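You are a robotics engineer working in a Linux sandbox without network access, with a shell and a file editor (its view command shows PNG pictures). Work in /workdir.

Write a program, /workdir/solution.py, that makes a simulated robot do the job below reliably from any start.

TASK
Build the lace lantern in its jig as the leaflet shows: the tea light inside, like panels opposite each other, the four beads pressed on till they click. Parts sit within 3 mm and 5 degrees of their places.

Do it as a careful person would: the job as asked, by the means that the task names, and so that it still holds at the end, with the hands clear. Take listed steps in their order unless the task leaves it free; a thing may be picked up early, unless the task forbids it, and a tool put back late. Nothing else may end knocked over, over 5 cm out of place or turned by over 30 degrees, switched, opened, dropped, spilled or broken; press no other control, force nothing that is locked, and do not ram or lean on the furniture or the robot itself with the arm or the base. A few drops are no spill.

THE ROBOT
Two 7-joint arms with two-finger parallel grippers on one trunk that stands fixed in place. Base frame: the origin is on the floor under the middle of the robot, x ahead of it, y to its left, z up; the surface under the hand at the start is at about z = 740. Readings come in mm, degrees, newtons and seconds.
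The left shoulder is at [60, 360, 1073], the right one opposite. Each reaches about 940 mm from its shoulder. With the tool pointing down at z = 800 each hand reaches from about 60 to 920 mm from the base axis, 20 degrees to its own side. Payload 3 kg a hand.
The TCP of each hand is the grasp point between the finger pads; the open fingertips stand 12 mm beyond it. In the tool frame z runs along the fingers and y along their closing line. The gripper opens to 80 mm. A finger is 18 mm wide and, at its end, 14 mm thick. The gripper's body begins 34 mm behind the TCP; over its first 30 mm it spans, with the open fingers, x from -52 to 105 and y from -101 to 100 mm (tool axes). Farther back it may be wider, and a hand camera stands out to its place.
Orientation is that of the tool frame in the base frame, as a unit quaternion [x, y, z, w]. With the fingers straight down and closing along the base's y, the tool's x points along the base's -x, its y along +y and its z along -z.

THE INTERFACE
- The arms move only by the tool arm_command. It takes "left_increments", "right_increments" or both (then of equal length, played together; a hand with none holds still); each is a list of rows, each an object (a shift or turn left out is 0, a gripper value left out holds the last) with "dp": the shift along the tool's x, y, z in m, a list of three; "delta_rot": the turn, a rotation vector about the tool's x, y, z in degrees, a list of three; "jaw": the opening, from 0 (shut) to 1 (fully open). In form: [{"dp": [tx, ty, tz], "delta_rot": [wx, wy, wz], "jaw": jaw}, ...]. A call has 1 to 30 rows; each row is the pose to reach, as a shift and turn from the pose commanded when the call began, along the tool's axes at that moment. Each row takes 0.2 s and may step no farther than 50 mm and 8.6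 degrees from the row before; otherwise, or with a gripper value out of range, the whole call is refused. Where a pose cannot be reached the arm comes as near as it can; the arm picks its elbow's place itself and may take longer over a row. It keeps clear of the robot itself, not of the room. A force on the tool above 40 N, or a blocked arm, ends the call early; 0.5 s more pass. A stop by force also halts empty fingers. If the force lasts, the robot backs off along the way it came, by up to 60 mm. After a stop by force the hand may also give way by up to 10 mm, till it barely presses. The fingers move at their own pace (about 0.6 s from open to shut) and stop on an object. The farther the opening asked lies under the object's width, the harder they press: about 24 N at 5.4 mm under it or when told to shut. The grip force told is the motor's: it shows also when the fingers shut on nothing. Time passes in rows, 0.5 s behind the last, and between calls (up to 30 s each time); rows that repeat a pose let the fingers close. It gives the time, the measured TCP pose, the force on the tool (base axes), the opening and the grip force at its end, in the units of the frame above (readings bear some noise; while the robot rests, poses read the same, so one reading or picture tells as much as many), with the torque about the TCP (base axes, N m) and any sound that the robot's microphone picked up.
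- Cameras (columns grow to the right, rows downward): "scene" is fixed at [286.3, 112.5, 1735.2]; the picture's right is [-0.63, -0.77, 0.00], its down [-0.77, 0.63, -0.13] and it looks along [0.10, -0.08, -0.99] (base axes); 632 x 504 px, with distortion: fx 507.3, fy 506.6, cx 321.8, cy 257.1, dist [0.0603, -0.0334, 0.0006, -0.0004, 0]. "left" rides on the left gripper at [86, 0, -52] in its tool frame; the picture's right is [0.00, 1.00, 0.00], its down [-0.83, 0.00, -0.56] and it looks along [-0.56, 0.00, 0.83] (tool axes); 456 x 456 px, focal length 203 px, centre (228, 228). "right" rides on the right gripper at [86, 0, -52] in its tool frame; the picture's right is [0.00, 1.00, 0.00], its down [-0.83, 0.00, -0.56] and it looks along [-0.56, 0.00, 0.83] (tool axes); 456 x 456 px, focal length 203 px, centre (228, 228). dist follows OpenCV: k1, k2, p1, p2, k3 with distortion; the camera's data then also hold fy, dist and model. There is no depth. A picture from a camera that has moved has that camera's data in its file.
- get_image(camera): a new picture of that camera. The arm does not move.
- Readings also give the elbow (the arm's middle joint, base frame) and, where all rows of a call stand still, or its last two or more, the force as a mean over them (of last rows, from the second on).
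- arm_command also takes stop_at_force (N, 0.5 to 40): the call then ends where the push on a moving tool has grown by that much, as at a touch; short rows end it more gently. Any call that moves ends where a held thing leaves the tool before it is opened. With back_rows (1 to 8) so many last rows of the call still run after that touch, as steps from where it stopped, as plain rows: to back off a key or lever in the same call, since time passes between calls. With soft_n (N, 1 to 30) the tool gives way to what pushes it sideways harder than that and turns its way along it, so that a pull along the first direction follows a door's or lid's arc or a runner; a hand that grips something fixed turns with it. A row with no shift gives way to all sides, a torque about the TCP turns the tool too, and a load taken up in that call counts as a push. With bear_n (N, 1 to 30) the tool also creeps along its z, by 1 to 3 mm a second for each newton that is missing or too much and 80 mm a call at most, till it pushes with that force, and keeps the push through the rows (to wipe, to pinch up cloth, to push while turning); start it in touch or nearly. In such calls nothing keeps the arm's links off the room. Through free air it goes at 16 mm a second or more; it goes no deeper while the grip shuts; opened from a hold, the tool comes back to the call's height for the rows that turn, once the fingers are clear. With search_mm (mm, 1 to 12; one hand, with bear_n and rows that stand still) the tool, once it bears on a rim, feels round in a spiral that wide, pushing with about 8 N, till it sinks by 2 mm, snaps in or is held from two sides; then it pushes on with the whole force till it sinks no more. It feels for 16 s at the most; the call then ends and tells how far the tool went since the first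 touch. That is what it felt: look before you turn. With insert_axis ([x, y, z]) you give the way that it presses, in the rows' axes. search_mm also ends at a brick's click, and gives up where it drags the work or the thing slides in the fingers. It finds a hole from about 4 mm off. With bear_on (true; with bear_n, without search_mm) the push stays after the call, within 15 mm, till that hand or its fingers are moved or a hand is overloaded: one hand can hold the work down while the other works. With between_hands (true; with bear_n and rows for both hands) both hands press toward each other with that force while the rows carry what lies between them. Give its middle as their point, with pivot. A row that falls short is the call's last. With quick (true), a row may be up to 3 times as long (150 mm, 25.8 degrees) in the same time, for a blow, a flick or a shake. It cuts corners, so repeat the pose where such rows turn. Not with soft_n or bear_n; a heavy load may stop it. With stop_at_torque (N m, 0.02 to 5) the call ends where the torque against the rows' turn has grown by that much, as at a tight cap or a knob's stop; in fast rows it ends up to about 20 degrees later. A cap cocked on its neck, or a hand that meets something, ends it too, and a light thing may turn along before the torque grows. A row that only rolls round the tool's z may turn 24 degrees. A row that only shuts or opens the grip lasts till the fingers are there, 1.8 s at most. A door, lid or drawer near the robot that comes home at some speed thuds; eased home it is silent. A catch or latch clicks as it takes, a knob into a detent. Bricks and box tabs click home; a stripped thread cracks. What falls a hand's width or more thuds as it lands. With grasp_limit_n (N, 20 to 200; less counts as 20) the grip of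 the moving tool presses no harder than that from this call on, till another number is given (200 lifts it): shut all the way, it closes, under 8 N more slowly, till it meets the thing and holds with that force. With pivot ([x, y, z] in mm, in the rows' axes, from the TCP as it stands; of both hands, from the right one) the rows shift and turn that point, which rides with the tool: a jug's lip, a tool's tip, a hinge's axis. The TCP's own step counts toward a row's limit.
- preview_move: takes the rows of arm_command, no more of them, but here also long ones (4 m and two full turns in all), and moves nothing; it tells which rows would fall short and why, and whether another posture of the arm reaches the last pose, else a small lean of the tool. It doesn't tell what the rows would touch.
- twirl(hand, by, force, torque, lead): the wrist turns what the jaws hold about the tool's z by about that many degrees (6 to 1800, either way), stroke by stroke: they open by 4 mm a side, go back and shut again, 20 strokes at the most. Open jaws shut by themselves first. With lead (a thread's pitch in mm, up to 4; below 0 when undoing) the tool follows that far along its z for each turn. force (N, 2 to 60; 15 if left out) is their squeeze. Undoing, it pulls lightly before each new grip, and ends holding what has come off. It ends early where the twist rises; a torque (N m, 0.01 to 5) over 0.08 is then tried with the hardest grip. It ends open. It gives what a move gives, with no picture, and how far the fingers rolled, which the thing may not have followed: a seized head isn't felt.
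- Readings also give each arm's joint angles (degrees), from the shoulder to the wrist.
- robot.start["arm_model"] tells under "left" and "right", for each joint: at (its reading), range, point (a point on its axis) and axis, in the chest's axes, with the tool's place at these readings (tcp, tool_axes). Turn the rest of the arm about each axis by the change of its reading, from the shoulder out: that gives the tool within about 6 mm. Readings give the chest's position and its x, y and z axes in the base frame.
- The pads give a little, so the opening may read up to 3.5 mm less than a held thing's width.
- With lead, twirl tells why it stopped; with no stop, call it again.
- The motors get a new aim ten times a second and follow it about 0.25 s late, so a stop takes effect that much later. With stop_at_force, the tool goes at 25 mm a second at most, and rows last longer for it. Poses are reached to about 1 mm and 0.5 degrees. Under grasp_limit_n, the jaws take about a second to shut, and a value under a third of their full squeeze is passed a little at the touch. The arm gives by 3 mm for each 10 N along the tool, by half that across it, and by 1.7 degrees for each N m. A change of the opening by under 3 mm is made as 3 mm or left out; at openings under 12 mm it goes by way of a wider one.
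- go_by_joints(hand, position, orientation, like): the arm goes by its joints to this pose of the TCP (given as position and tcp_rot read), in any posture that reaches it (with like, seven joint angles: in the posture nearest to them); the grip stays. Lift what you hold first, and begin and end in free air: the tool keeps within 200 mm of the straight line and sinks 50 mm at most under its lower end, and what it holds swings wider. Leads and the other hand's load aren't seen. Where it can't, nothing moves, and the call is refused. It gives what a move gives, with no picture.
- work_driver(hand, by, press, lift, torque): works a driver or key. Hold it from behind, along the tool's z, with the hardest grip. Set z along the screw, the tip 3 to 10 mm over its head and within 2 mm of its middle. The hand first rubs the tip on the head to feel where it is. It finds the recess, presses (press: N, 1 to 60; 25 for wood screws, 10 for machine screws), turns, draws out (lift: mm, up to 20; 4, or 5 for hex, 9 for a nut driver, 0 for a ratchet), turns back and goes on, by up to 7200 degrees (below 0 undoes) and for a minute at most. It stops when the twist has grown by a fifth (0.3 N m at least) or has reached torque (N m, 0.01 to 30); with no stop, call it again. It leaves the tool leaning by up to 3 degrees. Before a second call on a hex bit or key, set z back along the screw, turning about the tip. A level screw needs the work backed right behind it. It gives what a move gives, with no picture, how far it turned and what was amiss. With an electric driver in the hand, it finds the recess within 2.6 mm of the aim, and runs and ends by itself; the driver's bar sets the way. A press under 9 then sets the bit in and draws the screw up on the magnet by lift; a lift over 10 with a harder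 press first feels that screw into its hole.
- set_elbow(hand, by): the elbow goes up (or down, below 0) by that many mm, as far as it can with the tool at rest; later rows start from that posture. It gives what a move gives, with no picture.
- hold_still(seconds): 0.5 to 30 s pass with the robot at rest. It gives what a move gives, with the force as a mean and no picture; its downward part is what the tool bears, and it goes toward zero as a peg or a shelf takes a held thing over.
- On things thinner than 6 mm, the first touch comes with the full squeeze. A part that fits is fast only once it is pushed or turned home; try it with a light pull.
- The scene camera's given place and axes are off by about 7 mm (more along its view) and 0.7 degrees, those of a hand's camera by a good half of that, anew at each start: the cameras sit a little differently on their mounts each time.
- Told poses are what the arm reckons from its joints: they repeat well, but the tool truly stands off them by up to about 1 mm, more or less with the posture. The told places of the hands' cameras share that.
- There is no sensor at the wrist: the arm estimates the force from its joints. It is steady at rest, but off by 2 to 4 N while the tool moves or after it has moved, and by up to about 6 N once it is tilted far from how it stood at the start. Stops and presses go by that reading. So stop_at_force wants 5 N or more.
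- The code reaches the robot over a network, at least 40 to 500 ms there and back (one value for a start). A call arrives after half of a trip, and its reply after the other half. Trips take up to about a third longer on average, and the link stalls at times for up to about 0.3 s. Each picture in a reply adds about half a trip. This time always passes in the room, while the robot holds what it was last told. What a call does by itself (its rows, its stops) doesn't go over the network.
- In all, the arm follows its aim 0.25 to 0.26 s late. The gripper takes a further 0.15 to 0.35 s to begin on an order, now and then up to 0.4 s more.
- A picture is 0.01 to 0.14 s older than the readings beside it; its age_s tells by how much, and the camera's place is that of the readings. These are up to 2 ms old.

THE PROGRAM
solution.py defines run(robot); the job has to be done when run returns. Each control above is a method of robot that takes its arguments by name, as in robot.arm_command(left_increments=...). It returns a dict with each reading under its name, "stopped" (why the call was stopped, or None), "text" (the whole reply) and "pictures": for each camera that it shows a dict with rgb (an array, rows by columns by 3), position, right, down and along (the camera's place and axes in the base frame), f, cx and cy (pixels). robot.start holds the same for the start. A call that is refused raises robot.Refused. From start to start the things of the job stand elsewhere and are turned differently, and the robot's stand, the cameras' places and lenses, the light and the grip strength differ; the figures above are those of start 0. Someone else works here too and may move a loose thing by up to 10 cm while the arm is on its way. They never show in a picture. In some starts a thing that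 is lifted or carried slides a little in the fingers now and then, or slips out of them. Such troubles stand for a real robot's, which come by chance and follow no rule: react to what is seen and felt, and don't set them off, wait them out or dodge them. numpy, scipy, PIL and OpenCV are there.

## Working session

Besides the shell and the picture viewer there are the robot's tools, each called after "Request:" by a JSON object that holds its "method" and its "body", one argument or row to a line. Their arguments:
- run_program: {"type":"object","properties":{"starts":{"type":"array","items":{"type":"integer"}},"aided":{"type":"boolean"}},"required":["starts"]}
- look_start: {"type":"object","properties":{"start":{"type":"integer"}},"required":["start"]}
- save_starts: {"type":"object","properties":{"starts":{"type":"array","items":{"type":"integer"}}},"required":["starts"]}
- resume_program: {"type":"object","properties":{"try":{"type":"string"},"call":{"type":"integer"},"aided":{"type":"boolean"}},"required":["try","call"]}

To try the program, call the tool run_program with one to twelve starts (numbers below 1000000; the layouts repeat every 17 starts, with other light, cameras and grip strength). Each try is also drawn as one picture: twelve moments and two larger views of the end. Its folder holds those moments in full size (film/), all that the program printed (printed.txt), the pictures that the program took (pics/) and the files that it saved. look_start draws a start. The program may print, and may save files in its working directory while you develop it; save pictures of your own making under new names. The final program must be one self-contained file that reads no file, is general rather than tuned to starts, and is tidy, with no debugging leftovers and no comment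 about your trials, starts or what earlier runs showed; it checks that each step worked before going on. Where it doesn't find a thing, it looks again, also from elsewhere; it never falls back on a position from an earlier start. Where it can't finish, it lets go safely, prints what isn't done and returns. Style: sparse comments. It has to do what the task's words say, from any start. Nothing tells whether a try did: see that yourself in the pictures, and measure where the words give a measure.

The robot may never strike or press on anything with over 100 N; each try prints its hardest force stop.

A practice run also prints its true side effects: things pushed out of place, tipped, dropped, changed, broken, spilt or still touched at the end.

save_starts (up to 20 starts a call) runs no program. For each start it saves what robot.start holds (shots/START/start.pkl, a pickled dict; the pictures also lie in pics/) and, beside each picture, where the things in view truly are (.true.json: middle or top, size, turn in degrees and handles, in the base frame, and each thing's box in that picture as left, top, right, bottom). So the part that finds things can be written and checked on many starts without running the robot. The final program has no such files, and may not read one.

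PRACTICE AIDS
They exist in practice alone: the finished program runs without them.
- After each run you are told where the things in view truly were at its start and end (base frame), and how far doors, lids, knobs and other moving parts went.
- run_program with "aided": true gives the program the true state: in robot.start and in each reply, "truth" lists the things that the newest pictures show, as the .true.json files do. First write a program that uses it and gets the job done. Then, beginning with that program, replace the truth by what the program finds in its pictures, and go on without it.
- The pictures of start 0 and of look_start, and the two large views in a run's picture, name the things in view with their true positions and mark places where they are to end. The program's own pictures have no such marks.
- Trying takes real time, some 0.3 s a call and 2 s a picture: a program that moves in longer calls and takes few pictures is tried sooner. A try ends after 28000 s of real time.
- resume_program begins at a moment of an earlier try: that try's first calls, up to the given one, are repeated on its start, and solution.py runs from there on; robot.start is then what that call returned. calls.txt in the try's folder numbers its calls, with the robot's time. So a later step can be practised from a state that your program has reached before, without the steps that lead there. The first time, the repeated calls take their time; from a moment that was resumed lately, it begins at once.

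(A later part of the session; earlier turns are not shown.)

```bash
cd /workdir && cat src/c_find.py src/d_arm.py
```

```text
# Finding things

def refine(shape, pose, views, boxes, shift, tilted=False):
    """The best pose, with its score, within some mm of the given one; unless tilted, on the same support."""
    turn = np.degrees(shift / norm((placed(pose, shape.points) - placed(pose, shape.middle))[:, :2], axis=1).max())
    yaw = 0 if shape.round and pose[2, 2] > 0.99 else turn
    spread = np.array([shift, shift, shift * tilted, turn * tilted, turn * tilted, yaw])
    best = sorted(views, key=lambda view: -outline_evidence(shape, pose[None], view, 2)[1, 0])[:6]
    pose = climb(shape, pose, best, spread, np.geomspace(max(shift, 1.5), 1.0, 5 + 3 * tilted))
    pose = fit(shape, pose, best, boxes, [1, 1, 0.2 + tilted, 0.5 + 2 * tilted, 0.5 + 2 * tilted, 0.01 + yaw / 3])
    return distinct_score(shape, pose[None], views, 1.2)[0], pose


def ground(points, mat):
    """The height of the mat or the table under the points."""
    return np.where(np.abs(placed(inv(grown(mat, 4)), points)[..., :2]).max(-1) < 1, MAT_Z, TABLE_Z)


def likeliest(shape, poses, views, count):
    if len(poses) <= count:
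        return poses
    return poses[np.argsort(outline_score(shape, poses, views, 0.6 * shape.step, 0.3))[-count:]]


def tinted(shape, points, views):
    """Which sets of points have the shape's colour."""
    colour, least = colour_score(shape.colours[0], points, views), 0.45 if shape.colours[0] == 'pale' else 0.27
    return colour > max(least, (least + 0.15) * colour.max(initial=0) * (points.shape[1] > 1))


def headings(shape, rest):
    """The yaws worth trying for a shape that turns about its first core point."""
    reach = norm((placed(rest, shape.points) - placed(rest, shape.core[0]))[:, :2], axis=1).max()
    return np.arange(0, 360 / len(shape.turns) if abs(rest[2, 2]) > 0.99 else 360, np.degrees(1.5 * shape.step / reach))


def resting_poses(shape, rest, views, area, mat):
    """The likeliest poses on a grid over the area, with the shape in one rest on the mat or the table."""
    pivot = placed(rest, shape.core[0])
    spots = grid(np.arange(*area[:2], shape.step), np.arange(*area[2:], shape.step), [pivot[2]])
    spots[:, 2] += ground(spots, mat)
    spots = spots[tinted(shape, spots[:, None], views)]
    poses = twist(np.c_[spots, 0 * spots]) @ at(*-pivot) @ rest
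    if shape.radius < 15:
        poses = likeliest(shape, poses, views, 3000)
        poses = poses[np.argsort(distinct_score(shape, poses, views, 0.6 * shape.step, 0.3))[-500:]]
    turns = np.array([inv(rest) @ at(*pivot, yaw) @ at(*-pivot) @ rest for yaw in headings(shape, rest)])
    poses = (poses[:, None] @ turns).reshape(-1, 4, 4)
    poses[:, 2, 3] = rest[2, 3] + ground(placed(poses, shape.middle[None])[:, 0], mat)
    return likeliest(shape, poses[tinted(shape, placed(poses, shape.core), views)], views, 1500)


class Relief:
    """The height of the table and the things on it, by the millimetre."""

    def __init__(self, boxes):
        self.heights, corners = np.full((1600, 1600), TABLE_Z, np.float32), placed(boxes, grid(*[(-1, 1)] * 3))
        for points in corners[np.argsort(corners[..., 2].max(1))]:
            cv2.fillConvexPoly(self.heights, cv2.convexHull(np.int32(points[:, 1::-1] + 800.5)), points[:, 2].max())

    def under(self, spots, offsets=np.zeros(3)):
        """The height under each of the offsets from each spot."""
        cells = [np.int32(np.round(points[..., 0]) * 1600 + np.round(points[..., 1])) for points in (spots + 800, offsets)]
        return self.heights.take(np.add.outer(*cells))


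def fallen_poses(shape, tilts, views, area, relief):
    """The likeliest poses on a grid over the area, with the shape come to rest on whatever is there."""
    spots = grid(np.arange(*area[:2], shape.step), np.arange(*area[2:], shape.step), [0])
    spots[:, 2] = relief.under(spots)
    spots = spots[np.any([tinted(shape, spots[:, None] + lift * UP, views) for lift in np.arange(2, 2 * shape.radius, 8)], 0)]
    poses = [NOTHING]
    for yaw in headings(shape, tilts[0]):
        turned = at(yaw=yaw) @ tilts @ at(*-shape.core[0])
        filling = placed(turned, shape.filling)
        lifts = (relief.under(spots, filling) - np.float32(filling[..., 2])).max(-1)
        middles = lifts + placed(turned, shape.middle[None])[:, 0, 2]
        for tilt in np.argsort(middles, 1).T[:2]:
            shifts = np.c_[spots[:, :2], lifts[np.arange(len(spots)), tilt], 0 * spots]
            poses.append((twist(shifts) @ turned[tilt])[shifts[:, 2] < 160])
    poses = np.concatenate(poses)
    return likeliest(shape, poses[tinted(shape, placed(poses, shape.core), views)], views, 1500)


def fits_in(shape, pose, boxes):
    heart = pose @ at(*shape.core[0]) @ column(0.1, -0.1, 0.1)
    return clearance((pose @ shape.solid)[None], boxes)[0] > -3 and clearance(heart[None, None], boxes)[0] > 2


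def search(shape, poses, views, boxes, count=1, tilted=False):
    """The best scores and poses of so many shapes, starting from the given poses."""
    poses = poses[clearance(poses[:, None] @ shape.solid, boxes, 0.0) > -shape.step]
    scores = distinct_score(shape, poses, views, 0.6 * shape.step)
    middles = placed(poses, shape.middle[None])[:, 0]
    tried, found = [], []
    while len(tried) < 3 + 6 * count and scores.max(initial=0) > (0.6 * found[count - 1][0] if len(found) >= count else 0.05):
        best = np.argmax(scores)
        alike = (poses[:, :3, 2] @ poses[best, :3, 2] > 0.8) & (norm(middles - middles[best], axis=1) < 2 * shape.step)
        scores[alike] = 0
        tried.append(refine(shape, poses[best], views, boxes, 0.7 * shape.step, tilted))
        found = []
        for score, pose in sorted(tried, key=lambda entry: -entry[0]):
            if fits_in(shape, pose, np.concatenate([boxes] + [other @ shape.boxes for _, other in found])):
                found.append((score, pose))
        for score, pose in found:
            scores[(norm(middles - placed(pose, shape.middle), axis=1) < 3 * shape.step) & (scores < 0.7 * score)] = 0
    return found[:count]


def find_mat(views):
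    """The mat under the kit, as a box."""
    xs, ys = np.arange(-300.0, 250, 2), np.arange(-480.0, 480, 3)
    blue = colour_score('blue', grid(xs, ys, [MAT_Z])[:, None], views).reshape(len(xs), -1) > 0.4
    xs, ys = xs[blue.sum(1) > 60], ys[blue.sum(0) > 60]
    return box(xs.min() + 1, xs.max() - 1, ys.min() + 1, ys.max() - 1, TABLE_Z, MAT_Z)


def agreement(points, views, blur):
    """For each set of points, how well the pictures agree on the detail there."""
    total, squares = 0, 0
    for view in views:
        detail = np.tanh(3.3 * sum(cv2.split(view.logs(blur) - view.logs(4 * blur))))
        local = view.local(points)
        pixels = view.pixels(local)
        values = (sample(detail, pixels) * view.sees(local, pixels)).reshape(len(points), -1)
        total, squares = total + values, squares + values ** 2
    return (total ** 2).sum(1) / (squares.sum(1) + 1)


def find_leaflet(views):
    """The leaning sheet behind the kit, as a box behind the plane on which the pictures agree best."""
    sheet = grid([0], np.linspace(-150, 150, 45), np.linspace(20, 160, 20))
    best = np.array([180.0, 0.0, 31.0])
    for blur, steps in ((3.0, grid(range(-60, 61, 6), range(-15, 16, 3), [-4, 0, 4])),
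                        (1.5, grid(*[range(-3, 4)] * 3) * [2, 1, 1.5]), (1.0, grid(*[range(-2, 3)] * 3) * [1, 0.5, 0.7])):
        planes = np.array([at(x, 0, TABLE_Z, yaw, lean) for x, yaw, lean in best + steps])
        best = best + steps[np.argmax(agreement(placed(planes, sheet), views, blur))]
    plane, columns = at(best[0], 0, TABLE_Z, best[1], best[2]), np.arange(-450.0, 451, 3)
    points = placed(plane, grid([0], columns, np.linspace(15, 250, 60))).reshape(len(columns), -1, 3)
    gains = np.convolve(np.clip(agreement(points, views, 1.0), 0, 3), np.ones(140), 'same')
    return plane @ at(y=columns[np.argmax(gains)]) @ box(0, 150, -235, 235, -40, 305)


def changed_places(before, after, kit, boxes, vacated):
    """Where two pictures of the fixed camera differ, other than at the vacated boxes; the biggest change first."""
    old, new = (cv2.GaussianBlur(np.log(picture['rgb'] + np.float32(10)), (0, 0), 1.0) for picture in (before, after))
    change = np.abs(new - old - np.median(new - old, (0, 1))).max(2)
    mask = cv2.morphologyEx(np.uint8(change > 0.13), cv2.MORPH_OPEN, np.ones((3, 3)))
    if not len(rows):
        return []
    lens = np.array([[after['f'], 0, after['cx']], [0, after.get('fy', after['f']), after['cy']], [0, 0, 1]])
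    slopes = cv2.undistortPoints(np.c_[columns, rows][:, None] + 0.5, lens, np.array(after.get('dist', [0.0] * 5)))[:, 0]
    eye = placed(inv(kit), after['position'])
    rays = np.c_[slopes, np.ones(len(rows))] @ np.array([after['right'], after['down'], after['along']]) @ kit[:3, :3]
    points = eye + rays * np.minimum(first_hit(eye, rays, boxes), 1e4)[:, None]
    mask[rows, columns] = np.isinf(first_hit(eye, rays, vacated)) & (np.abs(points) < (230, 500, 150)).all(1)
    count, labels = cv2.connectedComponents(cv2.dilate(mask, np.ones((5, 5))))
    blobs = [(labels * mask)[rows, columns] == k for k in range(1, count)]
    return [np.median(points[blob], 0) for blob in sorted(blobs, key=lambda blob: -change[rows, columns][blob].sum()) if blob.sum() > 8]


# The arms

# The joint angles that keep an arm from folding up or flipping its wrist, and the limits of the room it may use.
COMFORT = np.array([[-90, 110], [-55, 90], [-60, 60], [20, 170], [-115, 115], [-25, 170], [-203, 113]])
WALLS = np.array([at(yaw=turn) @ box(-900, 900, 640, 740, -700, 900) for turn in (0, 180)])
BERTH = 50.0


class Setback(Exception):
    """A step did not work; the job looks again and makes another attempt."""


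class Refusal(Setback):
    """The robot would not make a move."""


class Linkage:
    """An arm's joints, from the model that the robot gives; poses are in the base frame."""

    def __init__(self, readings, name):
        model = readings['arm_model'][name]
        self.zero, self.limits, self.points, self.axes = (np.array(model[key]) for key in ('at', 'range', 'point', 'axis'))
        self.chest, self.tool = at(*readings['chest position']), at(*model['tcp'])
        self.chest[:3, :3], self.tool[:3, :3] = np.transpose(readings['chest axes']), np.transpose(model['tool_axes'])
        self.limbs = np.array([self.limb(self.points[1]), self.limb(self.points[4])])
        self.seeds = grid(range(-20, 81, 20), (-25, 5, 35), [0], (90, 120, 150), (-70, 0, 70), (25, 60, 95), range(-195, 106, 50))
        self.seeded = KDTree(self.features(self.tools(self.seeds)))

    def limb(self, end):
        """A box from the elbow to the shoulder or the wrist."""
        elbow, along, across = at(*self.points[3]), unit(end - self.points[3]), self.axes[3]
        elbow[:3, :3] = np.c_[np.cross(across, along), across, along]
        return elbow @ column(75, -60, norm(end - self.points[3]) + 40)

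    @staticmethod
    def features(poses):
        return (poses[:, :3] * [150, 150, 300, 1]).reshape(-1, 12)

    def frames(self, joints):
        """For rows of joint angles, how each link has moved."""
        turns = (joints - self.zero)[..., None] * self.axes
        steps = twist(np.concatenate([0 * turns, turns], -1))
        steps[..., :3, 3] = self.points - (steps[..., :3, :3] @ self.points[..., None])[..., 0]
        return np.stack(list(itertools.accumulate([self.chest, *steps.swapaxes(0, 1)], np.matmul))[1:], 1)

    def tools(self, joints):
        return self.frames(joints)[:, -1] @ self.tool

    def solve(self, poses, near=None):
        """Joint angles for each pose, with the elbow up or as in the near ones; NaN where there are none."""
        joints = self.seeds[self.seeded.query(self.features(poses))[1]] if near is None else near + np.zeros((len(poses), 7))
        stiffness = np.array([0, 0, 1, 0, 0.03, 0, 0]) * (near is None)
        for damping in np.geomspace(10, 0.02, 10):
            frames = self.frames(joints)
            tools, turned = frames[:, -1] @ self.tool, frames[..., :3, :3]
            axes = (turned @ self.axes[..., None])[..., 0]
            levers = tools[:, None, :3, 3] - (turned @ self.points[..., None])[..., 0] - frames[..., :3, 3]
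            slopes = np.concatenate([np.radians(np.cross(axes, levers)), 4 * axes], -1)
            turn = Rotation.from_matrix(poses[:, :3, :3] @ tools[:, :3, :3].swapaxes(1, 2))
            error = np.c_[(poses - tools)[:, :3, 3], 4 * turn.as_rotvec(degrees=True)]
            step = np.linalg.solve(slopes @ slopes.swapaxes(1, 2) + damping * np.diag(stiffness + 0.2),
                                   slopes @ error[..., None] - (damping * stiffness * joints)[..., None])
            joints = np.clip(joints + np.clip(step[..., 0], -25, 25), *COMFORT.T)
        return np.where(norm(error, axis=1, keepdims=True) < 2, joints, np.nan)


class Arm:
    def __init__(self, robot, readings, name, side):
        self.robot, self.readings, self.name, self.side = robot, readings, name, side
        self.linkage, self.home = Linkage(readings, name), tool_pose((-20, 400 * side, 340), -90 * side)
        self.kit = at(550, 0, SURFACE_HEIGHT - TABLE_Z)
        self.mount, self.offset, self.birch = np.eye(4), np.zeros(3), np.float32([0.03, -0.09])
        self.load = self.grip = self.origin = None
        self.snapped = self.dropped = False
        self.bounds, self.mishaps = WALLS, []

    @property
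    def told(self):
        pose = at(*self.readings[self.name + '_position'])
        pose[:3, :3] = Rotation.from_quat(self.readings[self.name + '_tcp_rot']).as_matrix()
        return pose

    @property
    def pose(self):
        return inv(self.kit) @ self.told

    @property
    def opening(self):
        return self.readings[self.name + '_gripper_width']

    @property
    def joints(self):
        return np.array(self.readings[self.name + '_joint angles'])

    def postures(self, poses, near=None):
        return self.linkage.solve(self.kit @ poses, near) if len(poses) else np.zeros((0, 7))

    def bodies(self, joints, opening=80):
        """The limbs, the hand and its load, with room for it to slide down, at rows of joint angles."""
        frames = inv(self.kit) @ self.linkage.frames(joints)
        hand = np.r_[hand_boxes(opening), [box(-9, 9, -1 - opening / 2, 1 + opening / 2, -34, 12)]]
        if self.load:
            load = grown(self.grip @ self.load.shape.boxes, 5)
            hand = np.r_[hand, load, at(*-20 * self.pose[2, :3]) @ load]
        return np.concatenate([frames[:, 2:4] @ self.linkage.limbs, frames[:, 6:] @ self.linkage.tool @ hand], 1)

    def strain(self, poses, headroom=0):
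        """How awkward each pose is for the arm; infinite if it cannot get there, or not so far straight up from there."""
        joints = self.postures(poses)
        reached, costs = np.flatnonzero(np.isfinite(joints[:, 0])), np.full(len(poses), np.inf)
        if not len(reached):
            return costs
        poses, joints = poses[reached], joints[reached]
        above = self.postures(at(z=headroom) @ poses, joints) if headroom else joints
        share = np.abs(joints - self.linkage.limits.mean(1)) / np.ptp(self.linkage.limits, axis=1) * 2
        effort = 2 * (share ** 10).sum(1) + share[:, 6] + np.abs(joints[:, :5]) @ [1 / 40, 0, 1 / 15, 0, 1 / 150]
        effort += np.maximum(20 - joints[:, 5], 0) / 20 + np.maximum(above[:, 3] - 162, 0) / 4
        effort += np.maximum(-self.side * poses[:, 1, 3] - 60, 0) / 40
        for mishap in self.mishaps:
            effort += 3 * (norm(Linkage.features(poses - mishap), axis=1) < 70)
        usable = (np.abs(above - joints).max(1) < 50) & (clearance(self.bodies(joints), self.bounds, BERTH) == BERTH)
        costs[reached[usable]] = effort[usable]
        return costs

    def path(self, *stops, step=45.0, turn=5.8):
        """Poses that ease along straight lines through the stops."""
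        poses, start = [], self.pose
        for end in stops:
            change = untwist(inv(start) @ end)
            count = int(np.ceil(1.25 * max(norm(change[:3]) / step, norm(change[3:]) / turn, 0.1)))
            shares = np.arange(1, count + 1) / count
            poses += list(start @ twist(np.outer(shares - 0.04 * np.sin(2 * np.pi * shares), change))) + [end]
            start = end
        return poses

    def rows(self, poses, origin, jaw=None):
        changes = [untwist(inv(origin) @ pose) for pose in poses]
        grip = {} if jaw is None else {'jaw': float(np.clip(jaw / 80, 0, 1))}
        return {self.name + '_increments': [dict(dp=list(c[:3] / 1000), delta_rot=list(c[3:]), **grip) for c in changes]}

    def command(self, control, **arguments):
        """Calls one of the robot's controls; tells whether something stopped it."""
        try:
            self.readings.update(control(**arguments))
        except self.robot.Refused as refusal:
            log('REFUSED', self.name, refusal, self.joints.round(), np.round(arguments.get('like', 0)))  #dbg
            raise Refusal(f'a move was refused: {refusal}') from None
        stopped = self.readings['stopped']
        if stopped and 'as was asked' not in stopped: log('STOPPED', self.name, stopped[:110], untwist(self.pose)[:3])  #dbg
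        self.snapped |= 'snap' in self.readings['text'].partition('heard:')[2]
        if self.load and (self.opening < 0.5 or 'left the tool' in (stopped or '')):
            self.dropped = True
            raise Setback('it slipped out of the fingers')
        return bool(stopped)

    def play(self, poses, jaw=None, **options):
        """Runs through the poses; tells whether something stopped the tool."""
        origin = self.pose
        for k in range(0, len(poses), 30):
            if self.command(self.robot.arm_command, **self.rows(poses[k:k + 30], origin, jaw), **options):
                return True
            origin = poses[k:k + 30][-1]
        return False

    def go(self, *stops, **pace):
        """A straight move through free air."""
        for _ in range(2):
            if self.play(self.path(*stops, **pace)):
                raise Setback('the arm was stopped on its way')
            if apart(stops[-1], self.pose) < 3:
                return
            stops = stops[-1:]
        log('SHORT', self.name, self.joints.round(), self.readings['text'].partition('out of reach')[2][:170])  #dbg
        raise Refusal('the arm fell short')

    def swing(self, pose, joints, more_legs=0):
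        """Goes by the joints, in legs that keep the tool near a straight line."""
        places = self.linkage.tools(np.linspace(self.joints, joints, 13))[:, :3, 3]
        bulge = norm(places - np.linspace(places[0], places[-1], 13), axis=1).max()
        legs = np.linspace(self.joints, joints, 2 + int(np.sqrt(bulge / 50)) + more_legs)[1:]
        for told, like in zip([*self.linkage.tools(legs)[:-1], self.kit @ pose], legs):
            if self.command(self.robot.go_by_joints, hand=self.name, position=list(told[:3, 3]), like=list(like),
                            orientation=list(Rotation.from_matrix(told[:3, :3]).as_quat())):
                raise Setback('the arm was stopped on its way')

    def reaches(self, pose):
        return 'fall short' not in self.robot.preview_move(**self.rows([pose], self.pose))['text']

    def shifts(self, *offsets, **options):
        """Runs through these offsets from where the tool stands, without turning it."""
        return self.play([at(*offset) @ self.pose for offset in offsets], **options)

    def lift(self, height, step=15):
        self.go(at(z=height) @ self.pose, step=step)

    def lower(self, depth, force, step=1.5):
        return self.shifts(*np.linspace(0, -depth, int(depth / step) + 2)[1:, None] * UP, stop_at_force=force)

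    def feel_in(self):
        """Feels round for a hole under the held part."""
        self.play([self.pose] * 3, bear_n=6, search_mm=3, insert_axis=list(-self.pose[2, :3]))

    def settle(self, tip, target, across, along):
        """Brings a point that rides with the tool to its target within these tolerances, arriving from above."""
        for gain in (0.8, 0.6, 0.5, 0.4, 0.4):
            error = target - placed(self.pose, tip)
            if norm(error[:2]) < across and abs(error[2]) < along:
                break
            self.shifts(*[gain * error + lift * UP for lift in (2, 2, 1, 0)])

    def set_jaw(self, opening):
        self.load, self.dropped = None, False
        self.play([self.pose], opening)


Stop = collections.namedtuple('Stop', 'cost pose joints')


class Router:
    """Finds an arm's way: straight up, across by the joints, and straight down."""

    def __init__(self, arm, idle, obstacles, opening, margin):
        self.arm, self.obstacles, self.opening, self.margin, self.known = arm, obstacles, opening, margin, {}
        self.bounds = np.r_[WALLS, idle.bodies(idle.joints[None], idle.opening)[0]]
        self.berth = clearance(arm.bodies(arm.joints[None], opening), self.bounds, BERTH)[0] - 3
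        self.wary = arm.load and arm.load.name == 'bead'

    def room(self, joints):
        """For rows of joint angles, whether the arm is clear of the walls and the other arm, and of all things."""
        bodies = self.arm.bodies(joints, self.opening)
        within = clearance(bodies, self.bounds, BERTH) > self.berth
        return within, within & (clearance(bodies, self.obstacles) > self.margin)

    def ladder(self, pose, joints):
        """The stops in free air that a straight move joins to a pose."""
        heights = np.array([0, 20, 40, 60, 80, 105, 130, 160, 200, 240])
        poses = raised(pose, heights)
        rungs = np.r_[[joints], self.arm.postures(poses[1:], joints)]
        within, free = self.room(np.nan_to_num(rungs))
        smooth = np.cumprod(np.r_[True, np.abs(np.diff(rungs, axis=0)).max(1) < 30] & within)
        return [Stop(heights[k] / 20, poses[k], rungs[k]) for k in np.flatnonzero(smooth & free)]

    def stopovers(self, end):
        places = grid([-60, -130], [60, 190, 320], [220, 310]) * [1, self.arm.side, 1]
        poses = [tool_pose(place, yaw * self.arm.side) for place in places for yaw in (-100, -20)]
        if self.wary:
            ring = [placed(at(yaw=yaw), (150, 0, height)) for yaw in range(0, 360, 30) for height in (140, 190)]
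            poses += [at(*place - end[:3, 3]) @ end for place in ring]
        return [Stop(15, pose, joints) for pose, joints in zip(poses, self.arm.postures(np.array(poses))) if np.isfinite(joints[0])]

    def risk(self, way):
        """A cost for taking a bead over the lantern or close round it, where it would be lost if it fell."""
        joints = np.concatenate([np.linspace(first.joints, last.joints, 25) for first, last in zip(way, way[1:])])
        places = (inv(self.arm.kit) @ self.arm.linkage.tools(joints))[:, :2, 3]
        off_middle = np.abs(places[1:]).max(1)
        return norm(np.diff(places, axis=0), axis=1) @ ((off_middle < 95) / 2 + 2 * (off_middle < 38))

    def joins(self, first, last):
        key = (*first.joints, *last.joints)
            count = 12 + int(np.abs(first.joints - last.joints).max() / 3)
            self.known[key] = self.room(np.linspace(first.joints, last.joints, count))[1].all()

    def find(self, end, whim):
        """The stops of the shortest clear way to a pose, if there is one; with a whim, of some other."""
        joints = self.arm.postures(end[None])[0]
        ups, overs = self.ladder(self.arm.pose, self.arm.joints), [] if np.isnan(joints[0]) else self.ladder(end, joints)
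        ways, costs = [], []
        for via in [[]] + [[stop] for stop in self.stopovers(end)] if ups and overs else ():
            risk = self.risk([ups[-1], *via, overs[0]]) if self.wary else 0
            for way in ([up, *via, over] for up in ups for over in overs):
                turning = np.abs(np.diff([stop.joints for stop in way], axis=0)).max(1).sum()
                ways.append(way)
                costs.append(risk + sum(stop.cost for stop in way) + turning / 30)
        for k in np.argsort(costs + 20 * whim * np.random.default_rng().random(len(ways))):
            if all(map(self.joins, ways[k], ways[k][1:])):
                return ways[k]
        log('NO WAY', self.arm.name, self.arm.joints.round(), untwist(end)[:3], joints.round(), len(ups), len(overs), self.berth, self.margin)  #dbg
        return None
```

```bash
cd /workdir && cat src/e_kit.py
```

```text
# The kit

class Kind:
    """A kind of part: how deep it goes into its seat, how it is held, how it comes, may be laid aside and may land."""

    def __init__(self, name, count, depth, grips, rests, spares, falls, least=0.28):
        self.name, self.count, self.depth, self.least = name, count, depth, least
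        self.shape, self.falls = SHAPES[name], falls
        self.rests, self.spares = ([self.resting(pose) for pose in poses] for poses in (rests, spares))
        hands = np.array([tool @ hand_boxes(width + 10) for tool, _, width in grips])
        tools, self.costs, self.widths = (np.array(each)[clearance(hands, self.shape.boxes) > 2.5] for each in zip(*grips))
        self.grips, self.openings = self.shape.turns[:, None] @ tools, np.clip(self.widths + 11, 14, 80)

    def resting(self, pose):
        """The pose moved so that its height is that of the part's lowest point."""
        return at(z=pose[2, 3] - placed(pose, self.shape.points)[:, 2].min()) @ pose


def pinches(width, contacts, holds, cost=0.0, yaw=0, leans=(*range(-100, 101, 10), -25, 25, -45, 45)):
    """Grips as tool pose, cost and width.

    Contacts are where the pads take the part, and holds are where on the pads, as the tool's x and z; the best come first.
    """
    return [(tool_pose(contact, yaw, lean) @ at(-x, 0, -z), cost + 0.4 * (j + k), width)
            for (j, contact), (k, (x, z)), lean in itertools.product(enumerate(contacts), enumerate(holds), leans)]


def on_axis(*heights):
    return np.outer(heights, UP)


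def tipped(*angles):
    return [at(pitch=angle) for angle in angles]


def propped(pose, angles=(), ways=(0, 90, 180, 270)):
    """A pose and the ways in which it may be tilted by what it lies on."""
    return np.array([pose] + [at(yaw=way, pitch=angle) @ at(yaw=-way) @ pose for angle in angles for way in ways])


def shortfall(width):
    """How far above its seat a part is let go: a panel held by its edges has to slide down the last stretch."""
    return 45.0 * (width > 70)


CORNER_HOLDS = [(-4.5, 8.5), (4.5, 8.5)]
SLOPES = (6, 12, 20, 30, 42, 56, 72)
PANEL = dict(count=2, depth=POST_TOP, rests=tipped(0), spares=[at(roll=90)], falls=[propped(at(roll=90), SLOPES, range(0, 181, 45))],
             grips=pinches(2, on_axis(75, 83), [(0, 3.5), (0, 6.5)])
             + pinches(75, on_axis(86, 60, 35, 10), [(0, 6), (0, 11.8), (-9, 13.4), (9, 13.4)], 3, 90, range(-140, 141, 10)))
KINDS = {kind.name: kind for kind in (
    Kind('post', count=4, depth=12, rests=[at(z=2)], spares=tipped(90), falls=[propped(at(pitch=90), SLOPES, (0, 180)), propped(at())],
         grips=pinches(16, on_axis(78.5, 88, 60, 35, 10), [(0, 6), (0, 10)] + CORNER_HOLDS, leans=range(-140, 141, 10))),
    Kind('pink panel', **PANEL),
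    Kind('teal panel', **PANEL),
    Kind('roof', count=1, depth=6, rests=tipped(0), spares=tipped(0, 25, 45, 122),
         falls=[propped(at(), SLOPES), propped(at(pitch=122), SLOPES[1:4:2])],
         grips=pinches(16, on_axis(39), [(0, 3), (0, 6)] + CORNER_HOLDS, leans=range(-130, 131, 10))
         + pinches(62, [(x, 0, 7) for x in (0, -18, 18)], [(0, 6)], 3, leans=range(-180, 180, 10))),
    Kind('frame', count=1, depth=17, rests=[at(z=8)], spares=tipped(0, 25), falls=[propped(at(), SLOPES, range(0, 360, 45))],
         grips=pinches(27, [(x, 40.5, 4) for x in (0, -16, 16)], [(0, 2), (0, 5), (0, 8), (0, 9.5)] + CORNER_HOLDS)),
    Kind('tea light', count=1, depth=5, rests=tipped(0), spares=tipped(0, 25, 45, 90),
         falls=[propped(at(), SLOPES[1:5]), propped(at(pitch=90)), propped(at(pitch=136))],
         grips=pinches(38, on_axis(12, 9), [(0, 7), (0, 9)] + CORNER_HOLDS, leans=range(-170, 171, 10))),
    Kind('bead', count=4, depth=9, rests=tipped(0, 90), spares=tipped(0, 10, 20, 90), falls=[propped(at()), propped(at(pitch=90))],
         grips=pinches(16, on_axis(8, 11), [(0, 5.5), (0, 8.5)] + CORNER_HOLDS, leans=(*range(-120, 121, 10), -25, 25)), least=0.24))}

# The leaflet's steps: each part's kind and its seat.
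STEPS = ([('tea light', at(z=-5))] + [('post', at(x, y)) for x, y in CORNERS]
         + [('pink panel', at(x, 0, 0, 90)) for x in (SOCKET, -SOCKET)]
         + [('teal panel', at(0, y)) for y in (SOCKET, -SOCKET)] + [('frame', at(z=POST_TOP))]
         + [('bead', at(x, y, FRAME_TOP)) for x, y in CORNERS] + [('roof', at(z=FRAME_TOP - 6))])
WALLING, TOPPING = ('post', 'pink panel', 'teal panel', 'frame'), ('bead', 'roof')
WORK_AREA = (-235, 200, -420, 420)
FAINT, CLEAR = 0.15, 0.35


class Part:
    """A part where it was last seen, and how well; seat is set once it is built in."""

    def __init__(self, name, pose, score=1.0, seat=None):
        self.name, self.shape, self.pose, self.score, self.seat = name, SHAPES[name], pose, score, seat
        self.sure, self.hemmed = score > (0.5 if name == 'bead' else CLEAR) and pose[2, 2] > 0.99, None
        self.trail = []

    @property
    def middle(self):
        return placed(self.pose, self.shape.middle)

    @property
    def in_the_way(self):
        return clearance((self.pose @ self.shape.boxes)[None], column(60, MAT_Z, 150)[None])[0] < 0


def misfit(shape, pose, seat):
    """The seat turned the way that is nearest to the pose, and how far the pose is off it in mm and degrees."""
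    options = seat @ shape.turns
    seat = options[np.argmax((options[:, :3, :3] * pose[:3, :3]).sum((1, 2)))]
    if shape.round:
        seat = seat @ at(yaw=untwist(inv(seat) @ pose)[5])
    return seat, norm(placed(pose, shape.middle) - placed(seat, shape.middle)), norm(untwist(inv(seat) @ pose)[3:])


def around(point, reach):
    return point[0] - reach, point[0] + reach, point[1] - reach, point[1] + reach


class Table:
    """What is known to be on the table."""

    def __init__(self):
        self.base = Part('base', np.eye(4), seat=np.eye(4))
        self.parts = [self.base]
        self.fixtures = [at(yaw=90 * k) @ box(61, 68, -42, 42, MAT_Z, -6) for k in range(4)]
        self.mat = box(-600, 600, -900, 900, TABLE_Z, MAT_Z)
        self.lost, self.ghosts = {}, []

    def things(self, *without):
        return np.concatenate([self.fixtures, [at(z=-1) @ self.mat]]
                              + [part.pose @ part.shape.boxes for part in self.parts if part not in without])

    def obstacles(self, *without):
        return np.r_[self.things(*without), [self.mat, box(-600, 600, -900, 900, -100, TABLE_Z)]]

    def loose(self, name):
        return [part for part in self.parts if part.name == name and part.seat is None]

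    def seated(self, name, near, within):
        return [part for part in self.parts if part.name == name and part.seat is not None
                and norm(part.seat[:2, 3] - near[:2, 3]) < within]

    def forget(self, part):
        if part in self.parts:
            self.parts.remove(part)
        self.lost[part.name] = part

    def spot(self, name, views, area, count=1, fallen=False, hints=()):
        """New parts of a kind that the pictures show in an area, or at the hinted poses."""
        kind, shape = KINDS[name], SHAPES[name]
        if count < 1 or not views:
            return []
        boxes = np.concatenate([self.things()] + [ghost.pose @ shape.boxes for ghost in self.ghosts if ghost.name == name])
        for view in views:
            view.block(boxes)
        poses = np.concatenate([resting_poses(shape, rest, views, area, self.mat) for rest in kind.rests])
        found = search(shape, poses, views, boxes, count) + [refine(shape, pose, views, boxes, 2) for pose in hints]
        if fallen:
            relief = Relief(self.obstacles())
            poses = np.concatenate([fallen_poses(shape, tilts, views, area, relief) for tilts in kind.falls])
            found += [(score - 0.03, pose) for score, pose in search(shape, poses, views, boxes, count, tilted=True)]
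        found.sort(key=lambda entry: -entry[0])
        log('spot', name, *[(score, untwist(pose)) for score, pose in found])  #dbg
        return [Part(name, pose, score) for score, pose in found[:count] if score > FAINT]

    def follow(self, part, views, shift):
        boxes = self.things(part)
        for view in views:
            view.block(boxes)
        return refine(part.shape, part.pose, views, boxes, shift)

    def survey(self, views):
        for view in views:
            view.block(NOTHING)
        self.fixtures.append(find_leaflet(views))
        self.mat = find_mat(views)
        for names in (('post', 'teal panel', 'pink panel', 'roof', 'frame'), KINDS):
            for name in names:
                self.parts += self.spot(name, views, WORK_AREA, KINDS[name].count - len(self.loose(name)))
            self.parts[1:] = [Part(part.name, *self.follow(part, views, 2)[::-1]) for part in self.parts[1:]]
            if names is not KINDS:
                self.parts = [part for part in self.parts if part.sure]
        self.note_holders()

    def note_holders(self):
        """Adds the stand and the rails that the parts came in to the obstacles."""
        posts, frames, pinks, teals = ([part.pose for part in self.loose(name) if part.sure]
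                                       for name in ('post', 'frame', 'pink panel', 'teal panel'))
        if posts:
            (x0, y0), (x1, y1) = np.min(posts, 0)[:2, 3] - 11, np.max(posts, 0)[:2, 3] + 11
            self.fixtures.append(box(x0, x1, y0, y1, MAT_Z, -4.5))
        self.fixtures += [pose @ box(-31, 31, y - 4, y + 4, 0, 17) for pose in pinks + teals for y in (-6.5, 6.5)]
        self.fixtures += [at(*pose[:3, 3]) @ box(-42, 42, y - 6, y + 6, -8, -0.5) for pose in frames for y in (-40, 40)]

    def check(self, part, views):
        """Measures a part that should be in its seat, and gives its score."""
        boxes, foot = self.things(part), at(*part.seat[:3, 3])
        for view in views:
            view.block(boxes)
        seat, twirl = misfit(part.shape, part.pose, part.seat)[0], 0.01 if part.shape.round else 1.0
        play, tilt = (0.25, 0.8) if part.name == 'post' else (0.7, 0.3)
        pose = climb(part.shape, seat, views, [play, play, 0, tilt, tilt, twirl], (1.6, 1.2, 0.9), foot)
        part.pose = fit(part.shape, pose, views, boxes, [play, play, 0.5, tilt, tilt, twirl], foot)
        score = outline_score(part.shape, part.pose[None], views, 1.2)[0]
        log('  check', part.name, score, untwist(inv(foot) @ part.pose @ inv(seat) @ foot))  #dbg
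        return score

    def goal(self, part, seat, views):
        """The seat as the parts that form it really stand."""
        if part.name in ('tea light', 'post'):
            return seat
        if part.name in ('bead', 'roof'):
            frame = self.seated('frame', seat, 100)[0]
            self.check(frame, views)
            actual = frame.pose @ inv(misfit(frame.shape, frame.pose, frame.seat)[0]) @ seat
            return at(*(actual - seat)[:2, 3]) @ seat
        posts = self.seated('post', seat, 70 if part.name == 'frame' else 50)
        for post in posts:
            self.check(post, views)
        feet = np.array([post.seat[:2, 3] - seat[:2, 3] for post in posts])
        leans = np.array([placed(post.pose, POST_TOP * UP)[:2] - post.seat[:2, 3] for post in posts])
        yaw = np.degrees((feet[:, 0] * leans[:, 1] - feet[:, 1] * leans[:, 0]).sum() / (feet ** 2).sum())
        return at(*(seat[:3, 3] + [*leans.mean(0), 0]), yaw) @ at(*-seat[:3, 3]) @ seat

    def held_pose(self, part, tool, views):
        """Measures a part in the fingers, where it can slide and swing in the plane of the pads."""
        shape, boxes, twirl = part.shape, self.things(part), 0.01 if part.shape.round else 1.0
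        for view in views:
            view.block(boxes)
        kept = fit(shape, part.pose, views, boxes, [0.7, 0.5, 0.7, 0.4, 0.5, twirl], tool, (3, 2.5, 2, 1.5))
        slides = np.arange(-9, min(30, shape.radius), 1.5)[:, None] * -tool[2, :3] * [1, 0, 1]
        swings = twist(grid([0], [0], [0], [0], np.arange(-15, 15.1, 1.5) if shape.radius > 15 else [0], [0]))
        if shape.radius > 15:
            slides = np.r_[slides, grid(np.arange(-6, 6.1, 1.5), [0], np.arange(-9, 30, 1.5))]
        poses = (tool @ twist(np.c_[slides, 0 * slides])[:, None] @ swings @ inv(tool) @ kept).reshape(-1, 4, 4)
        slid = poses[np.argmax(support(shape, poses, views, 1.2))]
        slid = fit(shape, slid, views, boxes, [1.5, 0.3, 1.5, 0.3, 1.5, twirl], tool, (3, 2.5, 2, 1.5))
        old, new = support(shape, np.array([kept, slid]), views, 1.0)
        log('held', old, untwist(inv(tool) @ kept @ inv(part.pose) @ tool), new, untwist(inv(tool) @ slid @ inv(part.pose) @ tool))  #dbg
        return slid if new > 1.05 * old + 0.02 else kept


# Planning a grasp

Plan = collections.namedtuple('Plan', 'cost part arm width opening grasp goal')


def cramp(tools, openings, obstacles):
    """A cost for the hand's lean and for how little room it has to come straight down; infinite where it has none."""
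    sizes, size = np.unique(np.broadcast_to(openings, tools.shape[:-2]), return_inverse=True)
    hands = np.array([hand_boxes(opening, 9.0) for opening in sizes]).reshape(-1, 12, 4, 4)
    lean = np.degrees(np.arccos(np.clip(-tools[..., 2, 2], -1, 1)))
    gaps = np.where((np.abs(tools[..., 2, 1]) < 0.4) & (lean < 95), 12.0, 0.0)
    for height in (0, 8, 22, 45, 80, 115):
        free = gaps > 3.5
        bodies = (at(z=height) @ tools[free])[:, None] @ hands[size.reshape(free.shape)[free]]
        gap = clearance(bodies, obstacles, 12.0 if height else 4.0)
        gaps[free] = np.minimum(gaps[free], gap if height else 12 * (gap > 3.5))
    return np.where(gaps > 3.5, (lean / 25) ** 2 + (12 - gaps) / 4, np.inf)


def easiest(arm, tools, costs):
    """The least cost over a grip's turns, and the turn that has it."""
    costs, usable = costs.copy(), np.isfinite(costs)
    costs[usable] += arm.strain(tools[usable], 90)
    return costs.min(0), costs.argmin(0)


def best_plan(arms, part, pose, seat, obstacles):
    """The easiest way to take a part from a pose to a seat; its cost is infinite if there is none."""
    kind = KINDS[part.name]
    grasps, ends = pose @ kind.grips, raised(seat, shortfall(kind.widths) * (seat[2, 2] > 0.99)) @ kind.grips
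    wider = np.minimum(kind.openings + 7, 80)
    wide, narrow = cramp(grasps, wider, obstacles), cramp(grasps, kind.openings, obstacles) + 1
    taking, setting = np.minimum(wide, narrow), np.full(narrow.shape, np.inf)
    possible = np.isfinite(taking).any(0)
    setting[:, possible] = cramp(ends[:, possible], kind.openings[possible], obstacles)
    floors, best = kind.costs + taking.min(0) + setting.min(0), Plan(np.inf, part, *[None] * 5)
    for some, arm in itertools.product(np.array_split(np.argsort(floors), len(floors) // 8 + 1), arms):
        if floors[some[0]] + 1 >= best.cost:
            break
        (first, takes), (last, puts) = easiest(arm, grasps[:, some], taking[:, some]), easiest(arm, ends[:, some], setting[:, some])
        for k, cost, take, put in zip(some, kind.costs[some] + first + last, takes, puts):
            if cost < best.cost:
                opening = wider[k] if wide[take, k] < narrow[take, k] else kind.openings[k]
                goal = seat @ kind.grips[put, k] @ inv(kind.grips[take, k])
                best = Plan(cost, part, arm, kind.widths[k], opening, grasps[take, k], goal)
    return best


def grippable(arms, part, pose, obstacles):
    kind = KINDS[part.name]
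    costs = cramp(pose @ kind.grips, kind.openings, obstacles)
    tools = (pose @ kind.grips)[costs < min(np.sort(costs, None)[:150].max() + 1e-6, 9)]
    return any(np.isfinite(arm.strain(tools, 90)).any() for arm in arms)


def hemmed_in(arms, table, part, seat):
    """Whether a part that is needed late will be much harder to get at once the walls stand."""
    rest = table.obstacles(part, *[other for other in table.parts[1:] if other.name not in TOPPING])
    built = np.concatenate([rest] + [pose @ SHAPES[name].boxes for name, pose in STEPS if name not in TOPPING])
    now, later = (best_plan(arms, part, part.pose, seat, boxes).cost for boxes in (rest, built))
    return later >= min(now + 3, 8)


def open_spots(table, part):
    """Roomy places on the mat: before the jig and at either end."""
    things, spots = table.things(part), grid(np.arange(-150, 80, 20), np.arange(-300, 301, 20), [MAT_Z])
    spots = spots[(ground(1.1 * spots, table.mat) == MAT_Z) & (norm((spots - part.middle)[:, :2], axis=1) > 40)]
    gaps = clearance((twist(np.c_[spots, 0 * spots]) @ column(1, 0, 150))[:, None], things[things[:, 2, 3] > MAT_Z], 100.0)
    return [spots[np.argmax(gaps - norm(spots[:, :2] - near, axis=1) / 4)] for near in ((-150, 0), (-40, 290), (-40, -290))]


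def plan_into_the_open(arms, table, part, seat):
    """The easiest way to put an awkwardly placed part down where there is room, as near to upright as it can be brought."""
    obstacles, spares = table.obstacles(part), KINDS[part.name].spares
    skews = (0, 20, -20, 40, -40) if part.name == 'bead' and part.pose[2, 2] < 0.5 else (0,)
    poses = [at(*part.middle, skew) @ at(*-part.middle) @ part.pose for skew in skews]
    pose = next((pose for pose in poses if grippable(arms, part, pose, obstacles)), None)
    if pose is None:
        return None

    def laid(rest, spot, yaw):
        return at(*spot, yaw) @ at(*-placed(rest, part.shape.middle)[:2]) @ rest

    @functools.cache
    def onward(spot, yaw, upright):
        """What it will take to get the part from there to its seat, or else onto its foot."""
        if upright:
            return best_plan(arms, part, at(*spot), seat, obstacles).cost
        return min(best_plan(arms, part, laid(spares[-1], spot, yaw), goal, obstacles).cost + extra
                   for goal, extra in [(seat, 2)] + [(laid(rest, spot, yaw), 6) for rest in spares[-2:-1]])

    options = [(np.inf, None)]
    for rest, spot in itertools.product(spares if pose is poses[0] else spares[-1:], open_spots(table, part)):
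        upright = rest[2, 2] > 0.5
        for yaw in range(0, 360, 45 if rest[2, 2] < 0.99 else 360):
            target = laid(rest, spot, yaw)
            if clearance((at(z=2) @ target @ part.shape.solid)[None], table.things(part))[0] > 1.5:
                plan = best_plan(arms, part, pose, target, obstacles)
                if np.isfinite(plan.cost):
                    later = min(onward(tuple(spot), yaw * (not upright), upright), 30)
                    options.append((plan.cost + 2 * later, plan._replace(goal=plan.goal @ inv(pose) @ part.pose)))
        if min(cost for cost, _ in options) < 40 - 15 * upright:
            break
    return min(options, key=lambda option: option[0])[1]


def pushes(table, part):
    """Straight pushes that a part has room for: a frame where they meet it, their length and where it gets to."""
    things, shape = table.things(part), part.shape
    for yaw in range(0, 360, 30):
        way = at(*part.middle[:2], 0, yaw)
        body = placed(inv(way) @ part.pose, shape.filling)
        inertia, ends = (body[:, :2] ** 2).sum(1).mean(), (body[:, 1].min(), body[:, 1].max())
        for aside, length in grid([0] + [0.7 * end for end in ends if abs(end) > 30], (20, 40, 70)):
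            shares = np.linspace(0, length, 9) / (inertia + aside ** 2)
            poses = way @ twist(np.outer(shares, [inertia, 0, 0, 0, 0, -np.degrees(aside)])) @ inv(way) @ part.pose
            gaps = clearance((at(z=3) @ poses)[:, None] @ shape.solid, things)
            middle = placed(poses[-1], shape.middle)
            floors = ground(np.array([part.middle, middle, middle + 12 * way[:3, 0]]), table.mat)
            met = body[np.abs(body[:, 1] - aside) < 9]
            if gaps.min() > min(gaps[0], 2.5) - 0.5 and np.ptp(floors) == 0 and middle[0] > WORK_AREA[0] + 40 and len(met):
                x, _, z = met[np.argmin(met @ [1, 0, 0.2])]
                yield way @ at(x, aside, max(z, floors[0])), length, poses[-1]


def plan_nudge(arms, table, part):
    """The easiest push with a finger after which a part can be gripped: arm, opening, start, end and the part's pose."""
    obstacles, options = table.obstacles(part), []
    ways = grid((0, 20, 40, 60, 80), (-1, 1), (0, -6, 6), range(0, 360, 90), (0, -15, 15, -25, 25))
    fingers = np.array([tool_pose((-16, off, 3 + abs(lean) / 6), turn, lean) @ at(0, side * (opening / 2 + 7), -12)
                        for opening, side, off, turn, lean in ways])
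    for contact, length, pose in pushes(table, part):
        starts, shift = contact @ fingers, (length + 7) * contact[:3, 0]
        costs = cramp(starts, ways[:, 0], table.obstacles()) + length / 30 + np.abs(ways) @ [1 / 60, 0, 1 / 4, 0, 0]
        for share in (0.5, 1):
            some = np.isfinite(costs)
            costs[some] += cramp(at(*share * shift) @ starts[some], ways[some, 0], obstacles) / 2
        some = np.argsort(costs)[:min(40, np.isfinite(costs).sum())]
        for arm in arms if len(some) else ():
            totals = costs[some] + arm.strain(starts[some], 90) + arm.strain(at(*shift) @ starts[some])
            k = some[np.argmin(totals)]
            options.append((totals.min(), (arm, ways[k, 0], starts[k], at(*shift) @ starts[k], pose)))
    return next((plan for cost, plan in sorted(options, key=lambda option: option[0])
                 if np.isfinite(cost) and grippable(arms, part, plan[-1], obstacles)), None)
```

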